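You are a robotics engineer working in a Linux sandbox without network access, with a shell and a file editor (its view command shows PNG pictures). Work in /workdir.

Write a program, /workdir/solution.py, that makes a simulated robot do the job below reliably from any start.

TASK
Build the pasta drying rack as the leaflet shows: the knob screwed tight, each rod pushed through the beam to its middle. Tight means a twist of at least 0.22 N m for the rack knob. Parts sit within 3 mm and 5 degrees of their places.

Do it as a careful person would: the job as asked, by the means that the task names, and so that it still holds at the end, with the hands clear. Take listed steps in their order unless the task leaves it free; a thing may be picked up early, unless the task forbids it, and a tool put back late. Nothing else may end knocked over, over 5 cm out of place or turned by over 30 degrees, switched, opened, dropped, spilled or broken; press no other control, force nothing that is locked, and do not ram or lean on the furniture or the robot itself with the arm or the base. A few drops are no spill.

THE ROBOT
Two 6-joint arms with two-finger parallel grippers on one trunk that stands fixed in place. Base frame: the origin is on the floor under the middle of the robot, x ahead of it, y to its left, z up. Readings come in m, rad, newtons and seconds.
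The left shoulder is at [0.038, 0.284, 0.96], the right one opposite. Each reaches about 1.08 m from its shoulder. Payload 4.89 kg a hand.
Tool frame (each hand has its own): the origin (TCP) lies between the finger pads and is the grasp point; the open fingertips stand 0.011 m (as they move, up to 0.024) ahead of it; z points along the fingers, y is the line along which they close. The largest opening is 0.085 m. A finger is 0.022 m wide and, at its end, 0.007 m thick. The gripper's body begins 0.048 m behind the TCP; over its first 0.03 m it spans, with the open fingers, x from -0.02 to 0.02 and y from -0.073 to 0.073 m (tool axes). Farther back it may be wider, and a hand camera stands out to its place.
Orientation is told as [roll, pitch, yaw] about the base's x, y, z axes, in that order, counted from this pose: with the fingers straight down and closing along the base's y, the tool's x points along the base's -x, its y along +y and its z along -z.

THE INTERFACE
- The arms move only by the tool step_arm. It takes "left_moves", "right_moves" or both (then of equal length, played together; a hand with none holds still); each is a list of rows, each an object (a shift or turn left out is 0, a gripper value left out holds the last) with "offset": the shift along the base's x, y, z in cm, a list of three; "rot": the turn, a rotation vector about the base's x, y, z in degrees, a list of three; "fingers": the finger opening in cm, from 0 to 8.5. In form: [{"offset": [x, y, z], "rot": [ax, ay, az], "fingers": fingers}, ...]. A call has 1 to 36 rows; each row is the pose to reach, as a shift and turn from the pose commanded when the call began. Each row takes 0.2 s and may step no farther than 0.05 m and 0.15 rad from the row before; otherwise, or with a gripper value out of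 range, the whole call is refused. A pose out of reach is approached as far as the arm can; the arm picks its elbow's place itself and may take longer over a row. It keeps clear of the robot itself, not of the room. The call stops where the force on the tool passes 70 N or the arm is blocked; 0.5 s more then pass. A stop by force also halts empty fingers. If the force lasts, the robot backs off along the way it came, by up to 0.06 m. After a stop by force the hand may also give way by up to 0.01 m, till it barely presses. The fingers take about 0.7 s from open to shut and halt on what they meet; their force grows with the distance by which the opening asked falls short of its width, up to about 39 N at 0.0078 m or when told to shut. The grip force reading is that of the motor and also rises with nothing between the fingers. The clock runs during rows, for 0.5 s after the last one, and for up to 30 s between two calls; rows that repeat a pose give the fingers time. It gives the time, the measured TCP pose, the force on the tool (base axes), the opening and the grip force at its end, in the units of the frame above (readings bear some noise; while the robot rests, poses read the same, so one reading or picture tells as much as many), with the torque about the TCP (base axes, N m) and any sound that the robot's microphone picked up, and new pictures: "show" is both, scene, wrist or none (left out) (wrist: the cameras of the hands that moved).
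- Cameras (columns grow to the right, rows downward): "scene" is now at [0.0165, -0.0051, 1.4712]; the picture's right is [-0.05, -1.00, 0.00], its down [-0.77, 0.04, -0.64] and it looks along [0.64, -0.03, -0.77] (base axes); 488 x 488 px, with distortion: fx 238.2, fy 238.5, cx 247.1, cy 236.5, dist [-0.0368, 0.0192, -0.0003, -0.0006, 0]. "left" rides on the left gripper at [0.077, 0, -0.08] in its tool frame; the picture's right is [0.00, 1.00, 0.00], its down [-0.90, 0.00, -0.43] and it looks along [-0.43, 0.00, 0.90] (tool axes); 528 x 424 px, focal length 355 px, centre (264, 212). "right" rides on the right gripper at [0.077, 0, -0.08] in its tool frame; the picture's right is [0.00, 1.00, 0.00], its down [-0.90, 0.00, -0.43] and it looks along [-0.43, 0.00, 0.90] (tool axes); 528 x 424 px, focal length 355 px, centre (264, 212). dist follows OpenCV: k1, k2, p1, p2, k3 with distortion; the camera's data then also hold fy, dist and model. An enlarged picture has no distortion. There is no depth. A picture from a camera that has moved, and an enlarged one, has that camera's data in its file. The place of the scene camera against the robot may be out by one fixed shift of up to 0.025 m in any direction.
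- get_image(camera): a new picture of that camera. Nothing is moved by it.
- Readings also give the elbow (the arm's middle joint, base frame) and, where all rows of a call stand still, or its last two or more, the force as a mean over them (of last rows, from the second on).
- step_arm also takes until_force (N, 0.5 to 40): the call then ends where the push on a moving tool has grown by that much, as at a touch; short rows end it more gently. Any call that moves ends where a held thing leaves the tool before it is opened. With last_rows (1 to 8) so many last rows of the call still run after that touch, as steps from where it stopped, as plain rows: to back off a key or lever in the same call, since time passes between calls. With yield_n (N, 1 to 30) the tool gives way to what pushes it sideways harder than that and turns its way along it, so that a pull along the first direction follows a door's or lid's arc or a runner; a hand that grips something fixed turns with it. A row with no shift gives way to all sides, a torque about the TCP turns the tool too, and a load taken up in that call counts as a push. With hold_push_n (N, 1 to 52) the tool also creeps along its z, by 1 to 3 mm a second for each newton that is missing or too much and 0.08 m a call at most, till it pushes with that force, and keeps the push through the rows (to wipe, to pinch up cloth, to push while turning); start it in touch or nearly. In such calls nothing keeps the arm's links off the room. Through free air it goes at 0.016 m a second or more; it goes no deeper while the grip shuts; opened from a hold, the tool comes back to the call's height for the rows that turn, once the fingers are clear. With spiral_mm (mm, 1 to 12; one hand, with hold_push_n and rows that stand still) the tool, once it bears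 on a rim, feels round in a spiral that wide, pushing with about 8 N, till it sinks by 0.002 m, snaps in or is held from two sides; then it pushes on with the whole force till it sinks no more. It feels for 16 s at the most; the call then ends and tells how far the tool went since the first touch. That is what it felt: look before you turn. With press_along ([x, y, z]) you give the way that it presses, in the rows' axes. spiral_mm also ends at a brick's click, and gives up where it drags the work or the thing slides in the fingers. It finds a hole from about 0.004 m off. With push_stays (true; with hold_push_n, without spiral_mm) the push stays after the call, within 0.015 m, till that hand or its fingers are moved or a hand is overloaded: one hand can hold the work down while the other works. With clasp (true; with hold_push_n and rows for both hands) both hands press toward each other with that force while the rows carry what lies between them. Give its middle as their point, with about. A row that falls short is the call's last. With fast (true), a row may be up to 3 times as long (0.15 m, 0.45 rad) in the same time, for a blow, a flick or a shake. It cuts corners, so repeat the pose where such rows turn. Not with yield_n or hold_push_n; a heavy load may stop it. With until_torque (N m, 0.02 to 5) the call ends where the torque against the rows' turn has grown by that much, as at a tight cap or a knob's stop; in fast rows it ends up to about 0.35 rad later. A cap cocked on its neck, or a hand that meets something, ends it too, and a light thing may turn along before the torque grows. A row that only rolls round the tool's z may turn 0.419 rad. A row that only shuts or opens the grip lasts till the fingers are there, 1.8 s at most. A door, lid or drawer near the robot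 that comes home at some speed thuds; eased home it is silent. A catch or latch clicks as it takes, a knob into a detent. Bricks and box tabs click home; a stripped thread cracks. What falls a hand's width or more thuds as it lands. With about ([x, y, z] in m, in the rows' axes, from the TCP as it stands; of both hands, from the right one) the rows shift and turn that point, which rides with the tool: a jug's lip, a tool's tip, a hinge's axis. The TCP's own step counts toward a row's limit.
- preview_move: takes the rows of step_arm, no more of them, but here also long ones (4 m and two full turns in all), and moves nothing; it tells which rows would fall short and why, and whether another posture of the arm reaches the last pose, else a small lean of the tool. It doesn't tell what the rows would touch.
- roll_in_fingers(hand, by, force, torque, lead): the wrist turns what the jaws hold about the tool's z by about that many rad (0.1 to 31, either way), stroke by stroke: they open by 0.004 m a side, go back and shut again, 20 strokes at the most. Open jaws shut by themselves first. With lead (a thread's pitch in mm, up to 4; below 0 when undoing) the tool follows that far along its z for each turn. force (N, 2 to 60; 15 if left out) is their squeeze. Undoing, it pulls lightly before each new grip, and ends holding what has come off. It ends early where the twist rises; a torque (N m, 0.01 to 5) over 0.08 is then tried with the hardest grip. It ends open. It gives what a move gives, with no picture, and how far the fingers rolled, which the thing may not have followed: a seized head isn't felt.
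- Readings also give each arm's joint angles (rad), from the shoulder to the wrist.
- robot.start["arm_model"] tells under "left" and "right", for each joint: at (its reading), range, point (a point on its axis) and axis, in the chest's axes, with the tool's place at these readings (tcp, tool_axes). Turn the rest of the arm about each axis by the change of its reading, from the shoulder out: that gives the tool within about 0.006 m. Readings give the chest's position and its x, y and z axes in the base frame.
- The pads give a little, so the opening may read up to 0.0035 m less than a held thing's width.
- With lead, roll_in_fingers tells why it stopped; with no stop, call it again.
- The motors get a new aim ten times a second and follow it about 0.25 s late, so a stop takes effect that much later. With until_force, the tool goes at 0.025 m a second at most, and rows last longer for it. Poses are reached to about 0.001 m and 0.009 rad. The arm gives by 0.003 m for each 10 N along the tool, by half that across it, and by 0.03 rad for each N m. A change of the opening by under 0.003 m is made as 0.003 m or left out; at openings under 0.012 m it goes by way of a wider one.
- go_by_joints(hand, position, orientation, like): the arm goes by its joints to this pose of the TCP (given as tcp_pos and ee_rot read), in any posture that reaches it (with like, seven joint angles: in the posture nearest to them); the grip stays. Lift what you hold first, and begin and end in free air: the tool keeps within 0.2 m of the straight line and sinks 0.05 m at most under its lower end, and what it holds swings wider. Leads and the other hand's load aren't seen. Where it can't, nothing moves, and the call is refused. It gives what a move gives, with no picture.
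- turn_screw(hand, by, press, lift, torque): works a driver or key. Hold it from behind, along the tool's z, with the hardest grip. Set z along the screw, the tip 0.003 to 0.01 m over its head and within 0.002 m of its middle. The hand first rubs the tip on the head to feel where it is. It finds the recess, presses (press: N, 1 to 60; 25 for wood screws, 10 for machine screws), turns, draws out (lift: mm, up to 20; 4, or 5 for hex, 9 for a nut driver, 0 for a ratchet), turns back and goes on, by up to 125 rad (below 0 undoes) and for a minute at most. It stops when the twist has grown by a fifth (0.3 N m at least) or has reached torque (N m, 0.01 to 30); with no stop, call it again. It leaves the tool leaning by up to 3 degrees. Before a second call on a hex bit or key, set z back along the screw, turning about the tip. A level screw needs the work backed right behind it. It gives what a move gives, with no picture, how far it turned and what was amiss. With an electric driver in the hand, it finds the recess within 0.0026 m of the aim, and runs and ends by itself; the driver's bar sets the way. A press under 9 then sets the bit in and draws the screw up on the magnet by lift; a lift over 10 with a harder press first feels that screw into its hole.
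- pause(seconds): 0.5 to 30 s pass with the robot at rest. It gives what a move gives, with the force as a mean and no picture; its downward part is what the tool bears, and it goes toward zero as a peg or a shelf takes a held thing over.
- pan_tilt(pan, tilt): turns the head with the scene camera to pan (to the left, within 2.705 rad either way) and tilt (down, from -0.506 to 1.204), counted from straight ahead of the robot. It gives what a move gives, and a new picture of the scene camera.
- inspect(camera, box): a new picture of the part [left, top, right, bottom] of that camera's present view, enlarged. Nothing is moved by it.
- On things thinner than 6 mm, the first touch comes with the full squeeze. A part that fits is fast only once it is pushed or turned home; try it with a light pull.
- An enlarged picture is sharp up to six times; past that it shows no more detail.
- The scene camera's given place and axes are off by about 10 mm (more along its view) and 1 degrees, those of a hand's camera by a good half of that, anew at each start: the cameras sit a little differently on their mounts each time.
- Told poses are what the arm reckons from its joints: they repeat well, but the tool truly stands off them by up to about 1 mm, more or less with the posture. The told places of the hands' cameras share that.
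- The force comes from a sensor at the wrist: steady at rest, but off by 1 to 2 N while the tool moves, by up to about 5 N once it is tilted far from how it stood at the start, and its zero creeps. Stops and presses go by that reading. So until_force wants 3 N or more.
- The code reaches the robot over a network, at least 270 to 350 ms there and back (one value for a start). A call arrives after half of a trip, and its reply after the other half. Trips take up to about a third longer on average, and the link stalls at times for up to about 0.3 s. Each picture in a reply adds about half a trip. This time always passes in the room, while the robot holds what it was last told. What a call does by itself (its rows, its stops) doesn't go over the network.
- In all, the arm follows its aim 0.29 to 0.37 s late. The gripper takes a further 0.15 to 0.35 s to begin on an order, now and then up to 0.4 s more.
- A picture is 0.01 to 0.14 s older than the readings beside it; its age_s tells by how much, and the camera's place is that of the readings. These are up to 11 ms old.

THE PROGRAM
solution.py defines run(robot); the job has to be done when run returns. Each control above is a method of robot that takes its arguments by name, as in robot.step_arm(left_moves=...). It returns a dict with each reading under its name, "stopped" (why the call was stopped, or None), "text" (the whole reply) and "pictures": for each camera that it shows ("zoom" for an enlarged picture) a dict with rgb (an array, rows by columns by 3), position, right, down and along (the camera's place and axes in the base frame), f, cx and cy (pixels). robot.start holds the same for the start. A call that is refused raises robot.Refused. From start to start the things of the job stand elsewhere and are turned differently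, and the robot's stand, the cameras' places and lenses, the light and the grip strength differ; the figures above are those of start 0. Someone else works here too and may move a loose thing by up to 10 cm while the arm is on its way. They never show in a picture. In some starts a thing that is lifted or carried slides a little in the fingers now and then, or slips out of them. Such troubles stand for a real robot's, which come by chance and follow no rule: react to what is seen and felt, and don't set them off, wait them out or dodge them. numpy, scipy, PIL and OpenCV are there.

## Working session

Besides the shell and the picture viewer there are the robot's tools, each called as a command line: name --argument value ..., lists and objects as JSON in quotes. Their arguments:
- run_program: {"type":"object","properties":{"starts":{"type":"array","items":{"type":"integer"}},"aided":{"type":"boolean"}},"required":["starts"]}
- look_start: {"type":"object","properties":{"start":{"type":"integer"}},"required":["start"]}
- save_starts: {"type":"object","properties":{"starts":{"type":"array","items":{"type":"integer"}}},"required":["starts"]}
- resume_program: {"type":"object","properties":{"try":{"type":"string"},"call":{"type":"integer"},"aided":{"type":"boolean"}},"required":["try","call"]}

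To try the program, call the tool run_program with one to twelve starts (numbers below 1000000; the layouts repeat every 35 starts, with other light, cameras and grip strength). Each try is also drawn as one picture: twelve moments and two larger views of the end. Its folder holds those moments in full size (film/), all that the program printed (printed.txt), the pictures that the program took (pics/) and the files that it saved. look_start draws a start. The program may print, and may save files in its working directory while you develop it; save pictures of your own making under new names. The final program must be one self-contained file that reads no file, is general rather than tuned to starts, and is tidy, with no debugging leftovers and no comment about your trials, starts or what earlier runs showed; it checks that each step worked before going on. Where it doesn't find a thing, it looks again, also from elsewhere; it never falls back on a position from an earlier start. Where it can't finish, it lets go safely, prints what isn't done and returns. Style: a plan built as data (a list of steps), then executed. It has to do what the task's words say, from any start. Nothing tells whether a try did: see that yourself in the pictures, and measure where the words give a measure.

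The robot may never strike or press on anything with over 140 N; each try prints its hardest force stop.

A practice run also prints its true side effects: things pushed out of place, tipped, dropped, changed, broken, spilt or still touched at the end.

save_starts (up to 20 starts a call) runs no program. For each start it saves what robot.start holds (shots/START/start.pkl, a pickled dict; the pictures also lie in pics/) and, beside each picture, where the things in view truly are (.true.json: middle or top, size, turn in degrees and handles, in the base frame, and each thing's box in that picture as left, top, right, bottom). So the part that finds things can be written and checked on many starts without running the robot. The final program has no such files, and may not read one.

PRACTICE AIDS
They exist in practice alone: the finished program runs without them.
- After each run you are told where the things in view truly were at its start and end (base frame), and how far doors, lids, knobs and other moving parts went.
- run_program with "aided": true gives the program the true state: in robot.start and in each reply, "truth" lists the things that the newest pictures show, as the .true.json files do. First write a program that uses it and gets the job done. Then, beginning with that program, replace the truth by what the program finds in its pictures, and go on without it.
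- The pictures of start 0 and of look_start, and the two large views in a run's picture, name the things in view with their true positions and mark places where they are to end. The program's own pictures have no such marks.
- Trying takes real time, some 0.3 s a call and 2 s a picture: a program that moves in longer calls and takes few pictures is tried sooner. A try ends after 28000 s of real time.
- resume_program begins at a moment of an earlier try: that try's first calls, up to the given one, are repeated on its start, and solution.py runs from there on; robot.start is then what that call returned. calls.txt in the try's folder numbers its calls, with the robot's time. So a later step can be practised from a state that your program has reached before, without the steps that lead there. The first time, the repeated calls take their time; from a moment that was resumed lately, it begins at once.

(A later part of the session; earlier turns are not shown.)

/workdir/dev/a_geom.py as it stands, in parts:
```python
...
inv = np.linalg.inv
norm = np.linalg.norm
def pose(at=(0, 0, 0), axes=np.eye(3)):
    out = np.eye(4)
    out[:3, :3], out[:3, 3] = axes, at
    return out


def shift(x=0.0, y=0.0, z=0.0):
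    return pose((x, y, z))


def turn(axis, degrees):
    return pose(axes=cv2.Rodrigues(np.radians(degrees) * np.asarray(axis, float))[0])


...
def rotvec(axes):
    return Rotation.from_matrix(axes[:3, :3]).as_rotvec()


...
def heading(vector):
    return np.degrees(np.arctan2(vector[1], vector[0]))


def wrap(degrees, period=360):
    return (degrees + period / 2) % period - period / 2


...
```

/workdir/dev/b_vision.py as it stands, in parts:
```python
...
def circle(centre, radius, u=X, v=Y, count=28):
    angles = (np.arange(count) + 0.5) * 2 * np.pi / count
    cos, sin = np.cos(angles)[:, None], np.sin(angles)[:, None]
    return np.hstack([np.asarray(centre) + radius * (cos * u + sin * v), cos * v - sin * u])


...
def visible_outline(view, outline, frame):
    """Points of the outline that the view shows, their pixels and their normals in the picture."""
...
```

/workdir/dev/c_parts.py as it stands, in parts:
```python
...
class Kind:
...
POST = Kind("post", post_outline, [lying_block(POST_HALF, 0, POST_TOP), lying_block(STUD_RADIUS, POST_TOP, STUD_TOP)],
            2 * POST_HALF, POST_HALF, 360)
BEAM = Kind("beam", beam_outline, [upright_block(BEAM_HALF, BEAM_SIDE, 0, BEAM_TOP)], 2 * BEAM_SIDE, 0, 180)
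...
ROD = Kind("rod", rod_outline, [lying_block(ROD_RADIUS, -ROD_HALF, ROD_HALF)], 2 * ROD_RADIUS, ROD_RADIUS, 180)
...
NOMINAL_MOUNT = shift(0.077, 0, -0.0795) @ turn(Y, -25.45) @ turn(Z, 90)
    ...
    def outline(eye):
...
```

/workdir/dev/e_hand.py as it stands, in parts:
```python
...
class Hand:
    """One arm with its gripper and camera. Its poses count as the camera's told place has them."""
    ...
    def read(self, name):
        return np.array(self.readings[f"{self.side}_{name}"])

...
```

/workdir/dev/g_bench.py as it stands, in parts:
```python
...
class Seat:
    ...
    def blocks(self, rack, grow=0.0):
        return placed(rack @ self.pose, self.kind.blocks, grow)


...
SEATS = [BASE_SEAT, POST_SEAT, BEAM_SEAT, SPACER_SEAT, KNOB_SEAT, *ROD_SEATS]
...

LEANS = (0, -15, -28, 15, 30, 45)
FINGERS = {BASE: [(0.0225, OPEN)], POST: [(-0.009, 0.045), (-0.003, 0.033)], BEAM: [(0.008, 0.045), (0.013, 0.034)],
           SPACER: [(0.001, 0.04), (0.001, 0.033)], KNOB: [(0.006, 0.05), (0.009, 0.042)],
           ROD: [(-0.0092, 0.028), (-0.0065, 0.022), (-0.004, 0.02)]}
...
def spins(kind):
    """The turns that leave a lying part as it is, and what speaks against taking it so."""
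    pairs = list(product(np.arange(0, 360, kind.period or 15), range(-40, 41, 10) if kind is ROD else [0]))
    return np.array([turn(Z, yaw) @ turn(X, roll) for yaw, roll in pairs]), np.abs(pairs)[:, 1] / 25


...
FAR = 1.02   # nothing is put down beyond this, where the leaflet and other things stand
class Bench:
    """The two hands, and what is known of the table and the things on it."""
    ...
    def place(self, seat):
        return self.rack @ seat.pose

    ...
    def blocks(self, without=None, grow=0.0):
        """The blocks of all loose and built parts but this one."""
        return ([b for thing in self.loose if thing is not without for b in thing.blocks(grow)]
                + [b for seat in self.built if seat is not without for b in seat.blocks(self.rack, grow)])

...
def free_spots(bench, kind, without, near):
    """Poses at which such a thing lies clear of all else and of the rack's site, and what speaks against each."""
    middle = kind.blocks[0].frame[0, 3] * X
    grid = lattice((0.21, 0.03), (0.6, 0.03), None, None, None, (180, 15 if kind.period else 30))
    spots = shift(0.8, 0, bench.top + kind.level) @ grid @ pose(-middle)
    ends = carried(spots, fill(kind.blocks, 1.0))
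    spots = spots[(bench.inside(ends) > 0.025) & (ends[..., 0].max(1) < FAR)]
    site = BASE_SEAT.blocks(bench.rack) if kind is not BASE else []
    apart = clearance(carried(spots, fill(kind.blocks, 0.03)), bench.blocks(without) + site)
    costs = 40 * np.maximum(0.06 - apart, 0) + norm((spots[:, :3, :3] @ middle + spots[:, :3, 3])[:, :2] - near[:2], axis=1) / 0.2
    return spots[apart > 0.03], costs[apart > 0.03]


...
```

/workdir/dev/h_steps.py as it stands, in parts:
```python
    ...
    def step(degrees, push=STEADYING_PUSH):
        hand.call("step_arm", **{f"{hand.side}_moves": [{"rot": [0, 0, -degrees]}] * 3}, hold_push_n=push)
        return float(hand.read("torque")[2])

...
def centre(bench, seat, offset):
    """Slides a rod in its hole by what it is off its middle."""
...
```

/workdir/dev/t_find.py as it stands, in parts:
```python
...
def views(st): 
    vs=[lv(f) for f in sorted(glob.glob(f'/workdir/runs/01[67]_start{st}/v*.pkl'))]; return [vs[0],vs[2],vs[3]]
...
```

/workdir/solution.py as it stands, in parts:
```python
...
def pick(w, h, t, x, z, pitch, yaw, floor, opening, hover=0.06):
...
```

View /workdir/pics/m.png

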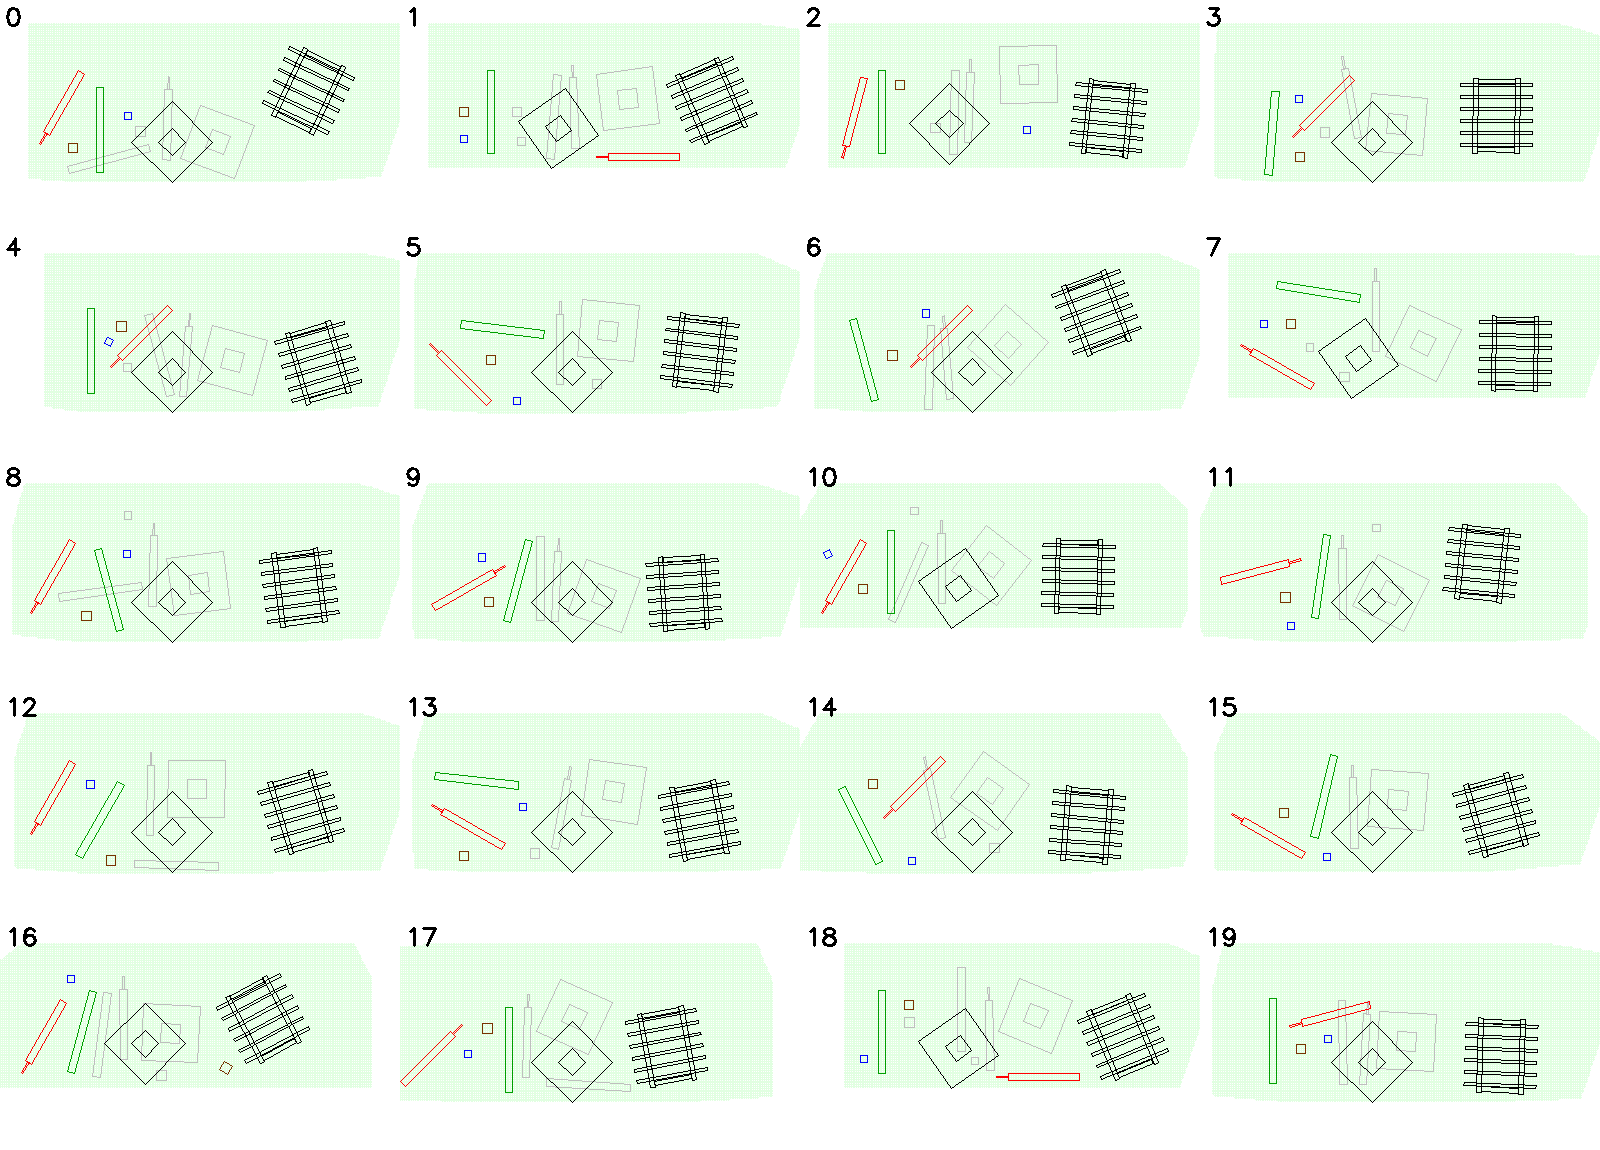

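```bash
cd /workdir/dev; df -h /workdir | tail -1; python - <<'E'
def sub(f, a, b):
    s = open(f).read(); assert s.count(a) == 1, (f, a, s.count(a)); open(f, 'w').write(s.replace(a, b))
sub('g_bench.py','''    """The turns that leave a lying part as it is, and what speaks against taking it so."""
    pairs = list(product(np.arange(0, 360, kind.period or 15), range(-40, 41, 10) if kind is ROD else [0]))
    return np.array([turn(Z, yaw) @ turn(X, roll) for yaw, roll in pairs]), np.abs(pairs)[:, 1] / 25
''','''    """The turns under which a lying part can be taken, and what speaks against each.

    A long part that lies far off is taken with the hand leaning sideways; a square one then tips up as the fingers shut.
    """
    middle, half = kind.blocks[0]
    turns, costs = [], []
    for yaw, roll in product(np.arange(0, 360, kind.period or 15), ROLLS.get(kind, [0])):
        tipped = np.abs(turn(X, roll)[2, :3]) @ half - half[2] if kind is not ROD else 0
        turns.append(shift(z=tipped) @ turn(Z, yaw) @ middle @ turn(X, roll) @ inv(middle))
        costs.append(abs(roll) / (25 if kind is ROD else 5))
    return np.array(turns), np.array(costs)
''')
sub('g_bench.py','LEANS = (0, -15, -28, 15, 30, 45)\n','LEANS = (0, -15, -28, 15, 30, 45)\nROLLS = {ROD: range(-40, 41, 10), POST: (0, 25, -25), BEAM: (0, 18, -18, 28, -28)}\n')
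sub('g_bench.py','''    spots = spots[(bench.inside(ends) > 0.025) & (ends[..., 0].max(1) < FAR)]
''','''    inside = np.where(ends[..., 0].max(1) < FAR, bench.inside(ends), 0)
    spots, inside = spots[inside > 0.025], inside[inside > 0.025]
''')
sub('g_bench.py','''    costs = 40 * np.maximum(0.06 - apart, 0) + norm((spots[:, :3, :3] @ middle + spots[:, :3, 3])[:, :2] - near[:2], axis=1) / 0.2
''','''    away = norm((spots @ pose(middle))[:, :2, 3] - near[:2], axis=1)
    costs = 40 * np.maximum(0.06 - apart, 0) + 30 * np.maximum(0.06 - inside, 0) + 5 * away
''')
E
cat > x_log.py <<'E'


# ---- dev harness
import pickle, time, os
np.set_printoptions(precision=4, suppress=True, linewidth=200)
DEV = dict(calls=0, pics=0, truth={}, rods=[], bench=None)
def log(*a):
    with open('log.txt', 'a') as f: _print(f"[{DEV['calls']}]", *a, file=f)
def P6(T):
    return 'mm %s deg %s' % (np.round(T[:3, 3] * 1000, 1), np.round(np.degrees(rotvec(T)), 1))
_print = print
def print(*a):
    _print(f"[{DEV['calls']}]", *a); log('PRINT', *a)
_call = Hand.call
def call(self, control, **kw):
    r = _call(self, control, **kw)
    DEV['calls'] += 1
    if control not in ('get_image', 'inspect'):
        opts = ' '.join(f"{k[:11]}={len(v) if 'moves' in k else v}" for k, v in kw.items())
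        extra = [l for l in r['text'].split('\n') if not l.startswith(('left_', 'right_', 'clock', 'chest', 'head', 'truth', 'left joints', 'right joints', 'stopped'))]
        log('   ', control, opts, 't', r.get('clock'), 'at', self.read('tcp_pos'), 'F', self.read('mean force') if control == 'pause' else self.read('wrist_force'), 'M', self.read('torque'), 'o', self.read('opening'), self.read('grip_force'), (r['stopped'] or '')[:110], *extra)
    for t in r.get('truth') or []:
        now = (np.array(t['centre']), t['yaw'], t['tilt'])
        olds = DEV['truth'].setdefault(t['name'], [])
        if not any(norm(o[0] - now[0]) < 0.0015 and abs(wrap(o[1] - now[1])) < 3 and abs(o[2] - now[2]) < 2 for o in olds):
            log('TRUE', t['name'], t['centre'], t['yaw'], t['tilt'])
            DEV['truth'][t['name']] = (olds if t['name'] == 'drying rod' else []) + [now]
    DEV['last'] = r.get('truth')
    return r
Hand.call = call
def draw(view, outline, frame, img, col, scale):
    for p in visible_outline(view, outline, frame)[1]:
        cv2.circle(img, tuple(int(k) for k in np.round(((p + 0.5) * scale - 0.5) * 8)), 6, col, -1, cv2.LINE_AA, 3)
_track = track
def track(outline, views, guess, freedom, reach, moves, carriers=None):
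    import sys
    f = _track(outline, views, guess, freedom, reach, moves, carriers)
    v = views[-1]; c = carriers[-1] if carriers else np.eye(4)
    img = cv2.resize(v.rgb.clip(0, 255).astype(np.uint8), None, fx=1.5, fy=1.5, interpolation=cv2.INTER_CUBIC)
    draw(v, outline, c @ guess, img, (0, 255, 255), 1.5); draw(v, outline, c @ f.pose, img, (255, 0, 255), 1.5)
    DEV['pics'] += 1
    who = sys._getframe(1)
    what = who.f_locals['self'].held.name if who.f_code.co_name == 'regard' else outline.__name__[:-8]
    name = f"f{DEV['calls']:03d}_{DEV['pics']:03d}_{who.f_code.co_name}_{what[:6].strip()}"
    cv2.imwrite(name + '.jpg', img[..., ::-1])
    log('  fit', name, 'S %.2f W %.2f' % (f.support, f.weakest), f.count, 'moved', P6(inv(guess) @ f.pose), '' if carriers else 'at %s %.1f' % (np.round(f.pose[:3, 3], 4), heading(f.pose[:, 0])))
    return f
_look = Hand.look
def look(self, points=None):
    v = _look(self, points)
    b = DEV['bench']
    pickle.dump(dict(png=cv2.imencode('.png', v.rgb.astype(np.uint8))[1], f=v.f, cx=v.centre[0] + 0.5, cy=v.centre[1] + 0.5, camera=v.camera, tool=v.tool, opening=self.opening,
                     side=self.side, grip=self.grip, held=self.held and self.held.name, truth=DEV['last'], rack=b.rack, top=b.top, built=[SEATS.index(s) for s in b.built],
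                     loose=[(t.kind.name, t.pose) for t in b.loose]), open(f"v{DEV['calls']:03d}.pkl", 'wb'))
    return v
Hand.look = look
_find_mount = find_mount
def find_mount(shots):
    m, s = _find_mount(shots); log('mount S %.2f' % s, P6(inv(NOMINAL_MOUNT) @ m)); return m, s
_attempt = attempt
def attempt(robot, bench, step):
    DEV['bench'] = bench
    log('STEP', step.title, 't', bench.hands['left'].readings['clock'])
    return _attempt(robot, bench, step)
_stock = Bench.take_stock
def take_stock(self, views):
    m = _stock(self, views)
    log('stock', 'top %.4f' % self.top, 'missing', m, *['%s %s %d;' % (t.kind.name, np.round(t.pose[:3, 3], 3), heading(t.pose[:, 0])) for t in self.loose]); return m
Bench.take_stock = take_stock
_take = take
def take(bench, pick):
    log('take', pick.thing.kind.name, pick.side, 'cost %.1f' % pick.cost, 'opening', pick.grasp.opening, 'spin', P6(pick.spin), 'goal', pick.goal is not None and P6(pick.goal))
    return _take(bench, pick)
_let_go = Hand.let_go
def let_go(self, opening):
    b = DEV['bench']
    if self.held and b.built and b.built[-1].kind is self.held: log('let go', self.held.name, P6(inv(b.place(b.built[-1])) @ self.tool @ self.grip))
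    return _let_go(self, opening)
Hand.let_go = let_go
E
cat > b.sh <<'E'
cd /workdir/dev; python build.py a_geom.py b_vision.py c_parts.py d_arm.py e_hand.py f_find.py g_bench.py h_steps.py "$@"; wc -l ../solution.py; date
E
export OMP_NUM_THREADS=1 OPENBLAS_NUM_THREADS=1; timeout 500 python dry.py 7 0 1 13 > /tmp/a.txt 2>&1 & timeout 500 python dry.py 10 16 17 18 > /tmp/b.txt 2>&1; wait; cat /tmp/a.txt /tmp/b.txt; sh b.sh x_log.py
```

```text
/dev/vda        252G  2.0G   80G   3% /
7 t790 pics67 cpu7 elbow0.33 site (0.81 0.10 -55) post:l14>(0.92 0.21 89) knob:l0>(0.77 0.36 0) spac:l0>(0.83 0.45 0) base:r14>(0.81 0.10 35) r25 r25 r25 r25 r25 r25
0 t749 pics67 cpu5 elbow0.51 site (0.76 0.06 -45) beam:l0>(0.83 0.30 0) post:l0>(0.97 0.39 165) knob:l0>(0.92 0.21 0) base:l0>(0.76 0.06 -45) r25 r25 r25 r25 r25 r27
1 t798 pics69 cpu5 elbow0.34 site (0.81 0.10 -55) beam:l0>(0.86 0.33 0) post:l0>(0.71 -0.30 89) knob:l0>(0.86 0.42 0) spac:l0>(0.77 0.42 0) base:r14>(0.81 0.10 35) r25 r25 r25 r25 r25 r25
13 t765 pics65 cpu6 elbow0.36 site (0.76 0.06 -45) post:l0>(0.71 0.29 59) base:r0>(0.76 0.06 45) knob:l0>(0.83 0.30 0) r25 r25 r25 r25 r25 r25
10 t770 pics67 cpu7 elbow0.33 site (0.81 0.10 -55) beam:l0>(0.86 0.33 0) post:l0>(1.00 0.48 165) tight base:r14>(0.81 0.10 35) spac:l27>(0.89 0.42 0) r25 r25 r25 r25 r25 r25
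16 t765 pics67 cpu7 elbow0.32 site (0.82 0.15 -45) beam:l0>(0.89 0.42 29) post:l0>(0.86 0.64 -119) knob:r0>(0.74 -0.12 0) base:l0>(0.82 0.15 -45) r25 r25 r25 r25 r25 r38
17 t734 pics65 cpu6 elbow0.55 site (0.76 0.06 -45) beam:l0>(0.83 0.27 0) post:l0>(0.99 0.39 150) base:l14>(0.76 0.06 -45) r25 r25 r25 r25 r25 r25
18 t811 pics69 cpu5 elbow0.33 site (0.81 0.10 -55) beam:l14>(0.86 0.36 0) post:r0>(0.71 -0.30 89) tight spac:l0>(0.77 0.42 0) base:r14>(0.81 0.10 35) knob:l14>(0.95 0.27 0) r25 r25 r25 r25 r25 r25
1779 ../solution.py
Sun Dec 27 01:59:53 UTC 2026
```

```bash
cd /workdir && ls dev && wc -l dev/[a-h]_*.py dev/x_log.py && cat dev/b.sh && cat dev/a_geom.py dev/b_vision.py
```

```text
a_geom.py
b.sh
b_vision.py
build.py
c_parts.py
d_arm.py
devlib.py
dry.py
e_hand.py
f_find.py
fing.pkl
g_bench.py
h_steps.py
kin.py
lay
lib0.py
lib1.py
mont.py
mounts.pkl
old
pm.py
t_cal.py
t_dims.py
t_f2.py
t_f3.py
t_f4.py
t_find.py
t_fing.py
t_ik.py
t_lay.py
t_reach.py
t_reach2.py
t_rod.py
t_snap.py
t_top.py
t_v.py
x_exp1.py
x_log.py
x_run.py
x_survey.py
   69 dev/a_geom.py
  223 dev/b_vision.py
  237 dev/c_parts.py
   89 dev/d_arm.py
  228 dev/e_hand.py
   88 dev/f_find.py
  286 dev/g_bench.py
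  480 dev/h_steps.py
   79 dev/x_log.py
 1779 total
cd /workdir/dev; python build.py a_geom.py b_vision.py c_parts.py d_arm.py e_hand.py f_find.py g_bench.py h_steps.py "$@"; wc -l ../solution.py; date
"""Builds the pasta drying rack: base, post, beam, spacer ring, knob and six rods."""
from collections import namedtuple
from copy import copy
from dataclasses import dataclass
from itertools import product

import cv2
import numpy as np
from scipy.spatial import ConvexHull
from scipy.spatial.transform import Rotation

# ---------------------------------------------------------------- poses

X, Y, Z = np.eye(3)
inv = np.linalg.inv
norm = np.linalg.norm


def pose(at=(0, 0, 0), axes=np.eye(3)):
    out = np.eye(4)
    out[:3, :3], out[:3, 3] = axes, at
    return out


def shift(x=0.0, y=0.0, z=0.0):
    return pose((x, y, z))


def turn(axis, degrees):
    return pose(axes=cv2.Rodrigues(np.radians(degrees) * np.asarray(axis, float))[0])


def twist(six):
    """The pose with this shift (m) and rotation vector (rad)."""
    return pose(six[:3], cv2.Rodrigues(np.asarray(six[3:], float))[0])


def rotvec(axes):
    return Rotation.from_matrix(axes[:3, :3]).as_rotvec()


def apply(frame, points):
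    return np.asarray(points, float) @ frame[:3, :3].T + frame[:3, 3]


def gap(a, b):
    """Distance (m) and angle (degrees) between two poses."""
    return norm(a[:3, 3] - b[:3, 3]), np.degrees(norm(rotvec(a[:3, :3] @ b[:3, :3].T)))


def between(a, b, share):
    axes = cv2.Rodrigues(share * rotvec(b[:3, :3] @ a[:3, :3].T))[0] @ a[:3, :3]
    return pose(a[:3, 3] + share * (b[:3, 3] - a[:3, 3]), axes)


def heading(vector):
    return np.degrees(np.arctan2(vector[1], vector[0]))


def wrap(degrees, period=360):
    return (degrees + period / 2) % period - period / 2


DOWN = pose(axes=np.diag([-1.0, 1.0, -1.0]))


def hand_pose(at, yaw=0.0, pitch=0.0, roll=0.0):
    """Fingers down at a point; a pitch below zero points them ahead, along the yaw."""
    return pose(at) @ turn(Z, yaw) @ turn(Y, pitch) @ turn(X, roll) @ DOWN


# ---------------------------------------------------------------- pictures

class View:
    """A picture and the pose of the camera that took it."""

    def __init__(self, picture, camera, tool=None, screens=()):
        self.rgb = picture["rgb"].astype(np.float32)
        self.smooth = cv2.GaussianBlur(self.rgb, (0, 0), 0.7)
        self.f = picture["f"]
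        self.centre = np.array([picture["cx"], picture["cy"]]) - 0.5
        self.size = np.array(self.rgb.shape[1::-1])
        self.camera, self.tool, self.screens = camera, tool, list(screens)

    def pixels(self, points, frame=np.eye(4)):
        local = apply(inv(self.camera) @ frame, points)
        return self.centre + self.f * local[..., :2] / np.maximum(local[..., 2:], 1e-3)

    def holds(self, pixels, margin=3):
        return np.all((pixels > margin) & (pixels < self.size - 1 - margin), axis=-1)

    def colours(self, pixels):
        flat = np.asarray(pixels, np.float32).reshape(len(pixels), -1, 2)
        out = cv2.remap(self.smooth, flat, None, cv2.INTER_LINEAR, borderMode=cv2.BORDER_REPLICATE)
        return out.reshape(np.shape(pixels)[:-1] + (3,))

    def behind(self, blocks):
        """The same view, with what these blocks hide left out."""
        out = copy(self)
        out.screens = self.screens + list(blocks)
        return out

    def sees(self, points):
        """Which of these points lie in the picture and behind no screen."""
        return self.holds(self.pixels(points)) & ~hidden(points, self.camera[:3, 3], self.screens)


Block = namedtuple("Block", "frame half")


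def block(low, high):
    low, high = np.minimum(low, high), np.maximum(low, high)
    return Block(pose((low + high) / 2), (high - low) / 2)


def placed(frame, blocks, grow=0.0):
    return [Block(frame @ b.frame, b.half + grow) for b in blocks]


def hidden(points, eye, blocks):
    """For each point: does the line of sight pass through one of the blocks?"""
    out = np.zeros(len(points), bool)
    for frame, half in blocks:
        back = inv(frame)
        start = apply(back, eye)
        way = apply(back, points) - start
        way[np.abs(way) < 1e-9] = 1e-9
        a, b = (-half - start) / way, (half - start) / way
        enter, leave = np.minimum(a, b).max(1), np.maximum(a, b).min(1)
        out |= (enter < leave) & (enter < 1) & (leave > 0)
    return out


# ---------------------------------------------------------------- outlines and their fit

def line(a, b, spacing=0.002, inset=0.0012):
    """Points and tangents along a straight edge, without its very ends."""
    a, b = np.array(a, float), np.array(b, float)
    length = norm(b - a)
    way = (b - a) / length
    inset = min(inset, length / 4)
    steps = np.linspace(inset, length - inset, max(2, int(length / spacing)))
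    return np.hstack([a + steps[:, None] * way, np.tile(way, (len(steps), 1))])


def circle(centre, radius, u=X, v=Y, count=28):
    angles = (np.arange(count) + 0.5) * 2 * np.pi / count
    cos, sin = np.cos(angles)[:, None], np.sin(angles)[:, None]
    return np.hstack([np.asarray(centre) + radius * (cos * u + sin * v), cos * v - sin * u])


def square(half, z, spacing=0.002):
    corners = [(half, half, z), (-half, half, z), (-half, -half, z), (half, -half, z)]
    return np.vstack([line(corners[k - 1], corners[k], spacing) for k in range(4)])


def box_edges(low, high, eye, spacing=0.004):
    """The edges of a box that border on a face which the eye sees at not too flat an angle."""
    ends = np.array([low, high], float)
    reach = norm(eye - ends.mean(0))
    facing = np.array([ends[0] - eye, eye - ends[1]]) / reach
    out = []
    for along in range(3):
        i, j = (along + 1) % 3, (along + 2) % 3
        for m in range(2):
            for n in range(2):
                if max(facing[m, i], facing[n, j]) > 0.1:
                    a = ends[0].copy()
                    a[i], a[j] = ends[m, i], ends[n, j]
                    b = a.copy()
                    b[along] = ends[1, along]
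                    out.append(line(a, b, spacing))
    return np.vstack(out)


def flanks(a, b, radius, eye, spacing=0.002):
    """The two lines that bound a cylinder as the eye sees it."""
    a, b = np.array(a, float), np.array(b, float)
    way = (b - a) / norm(b - a)
    toward = eye - a - (eye - a) @ way * way
    cos = min(1.0, radius / norm(toward))
    toward /= norm(toward)
    side = np.cross(way, toward) * np.sqrt(1 - cos ** 2)
    return np.vstack([line(a + radius * (cos * toward + s * side), b + radius * (cos * toward + s * side), spacing)
                      for s in (1, -1)])


def facing_arc(ring, centre, eye, least=0.15):
    """The part of a circle on a cylinder that looks toward the eye."""
    out, sight = ring[:, :3] - centre, eye - ring[:, :3]
    return ring[np.sum(out * sight, 1) > least * norm(out, axis=1) * norm(sight, axis=1)]


def moved(outline, frame):
    """The outline of a thing that stands at this pose."""
    def moved_outline(eye):
        edges = outline(apply(inv(frame), eye))
        return np.hstack([apply(frame, edges[:, :3]), edges[:, 3:] @ frame[:3, :3].T])
    return moved_outline


Match = namedtuple("Match", "points normals targets weights")


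def edge_strength(view, pixels, normals, offsets):
    """How sharply the colour changes across each edge sample, at these offsets from it."""
    along = normals[:, ::-1] * (1, -1)
    grid = (pixels[:, None, None] + offsets[None, :, None, None] * normals[:, None, None]
            + np.array([-1.5, 0, 1.5])[None, None, :, None] * along[:, None, None])
    profile = view.colours(grid).mean(2)
    change = norm(np.gradient(profile, offsets, axis=1), axis=2)
    return change / (30 + profile.mean((1, 2))[:, None]) * 100


def visible_outline(view, outline, frame):
    """Points of the outline that the view shows, their pixels and their normals in the picture."""
    edges = outline(apply(inv(frame), view.camera[:3, 3]))
    points = edges[:, :3]
    pixels = view.pixels(points, frame)
    along = view.pixels(points + 1e-4 * edges[:, 3:], frame) - pixels
    keep = view.sees(apply(frame, points)) & (norm(along, axis=1) > 1e-9)
    along = along[keep] / norm(along[keep], axis=1)[:, None]
    return points[keep], pixels[keep], along[:, ::-1] * (1, -1)


def match(view, outline, frame, reach):
    """For each outline point the nearest clear edge in the picture, within reach (pixels)."""
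    points, pixels, normals = visible_outline(view, outline, frame)
    if not len(points):
        return Match(points, normals, pixels, np.zeros(0))
    offsets = np.arange(-np.ceil(reach) - 1, np.ceil(reach) + 1.1, 0.5)
    strength = edge_strength(view, pixels, normals, offsets)
    inner = strength[:, 1:-1]
    peaks = (inner >= strength[:, :-2]) & (inner > strength[:, 2:]) & (inner > 2.0)
    merit = peaks * np.sqrt(np.minimum(inner, 25)) * np.exp(-0.5 * (offsets[1:-1] / reach) ** 2)
    best, rows = merit.argmax(1) + 1, np.arange(len(points))
    before, top, after = (strength[rows, best + k] for k in (-1, 0, 1))
    found = offsets[best] + 0.25 * (before - after) / np.minimum(before - 2 * top + after, -1e-6)
    weights = (merit.max(1) > 0) * np.minimum(top / 8, 1)
    return Match(points, normals, pixels + np.clip(found, -reach - 1, reach + 1)[:, None] * normals, weights)


def misses(view, found, frame):
    return np.sum((view.pixels(found.points, frame) - found.targets) * found.normals, 1)


def pixels_per_metre(view, outline, frame):
    points = visible_outline(view, outline, frame)[0]
    return view.f / np.median(apply(inv(view.camera) @ frame, points)[:, 2]) if len(points) else view.f


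CLEAR, PLAUSIBLE = 0.85, 0.5
Fit = namedtuple("Fit", "pose support weakest count")


def fit(outline, views, guess, freedom, reach=0.003, carriers=None, centre=None):
    """Moves a pose till its outline lies on the edges in the views.

    freedom is the expected spread of the pose about centre (or the guess) along and about its own axes, in m and
    degrees. With carriers, the pose counts from a frame that stood at these poses for the views.
    """
    spread = np.array(freedom, float) * [1, 1, 1, *[np.pi / 180] * 3]
    free = np.flatnonzero(spread)
    carriers = carriers or [np.eye(4)] * len(views)
    outlines = outline if isinstance(outline, list) else [outline] * len(views)
    centre = guess if centre is None else centre
    scales = [pixels_per_metre(v, o, c @ guess) for v, o, c in zip(views, outlines, carriers)]
    now = guess
    for share in (1, 0.7, 0.45, 0.3, 0.18, 0.1, 0.05, 0.05):
        reaches = [np.clip(share * reach * s, 1.5, 45) for s in scales]
        found = [match(v, o, c @ now, r) for v, o, c, r in zip(views, outlines, carriers, reaches)]
        weights = np.concatenate([m.weights for m in found])
        limits = np.concatenate([np.full(len(m.points), r) for m, r in zip(found, reaches)])
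        if np.count_nonzero(weights) < 8:
            return Fit(now, 0.0, 0.0, len(weights))

        def residual(at):
            return np.concatenate([misses(v, m, c @ at) for v, m, c in zip(views, found, carriers)])

        for _ in range(3):
            miss = residual(now)
            slope = np.stack([(residual(now @ twist(1e-5 * np.eye(6)[k])) - miss) / 1e-5 for k in free], 1)
            trust = weights / (1 + (miss / (0.35 * limits)) ** 2) / (0.7 * limits) ** 2
            away = inv(centre) @ now
            away = np.r_[away[:3, 3], rotvec(away)][free]
            step = np.zeros(6)
            step[free] = -np.linalg.solve(slope.T @ (slope * trust[:, None]) + np.diag(spread[free] ** -2),
                                          slope.T @ (trust * miss) + away / spread[free] ** 2)
            now = now @ twist(step)
    backed = np.clip(2 * weights - 0.6, 0, 1) * (np.abs(residual(now)) < 0.8 * limits)
    say = (slope[:, free < 2] / max(scales)) ** 2
    return Fit(now, backed.mean(), np.min((backed @ say + 0.5) / (say.sum(0) + 0.5), initial=1), len(weights))
```

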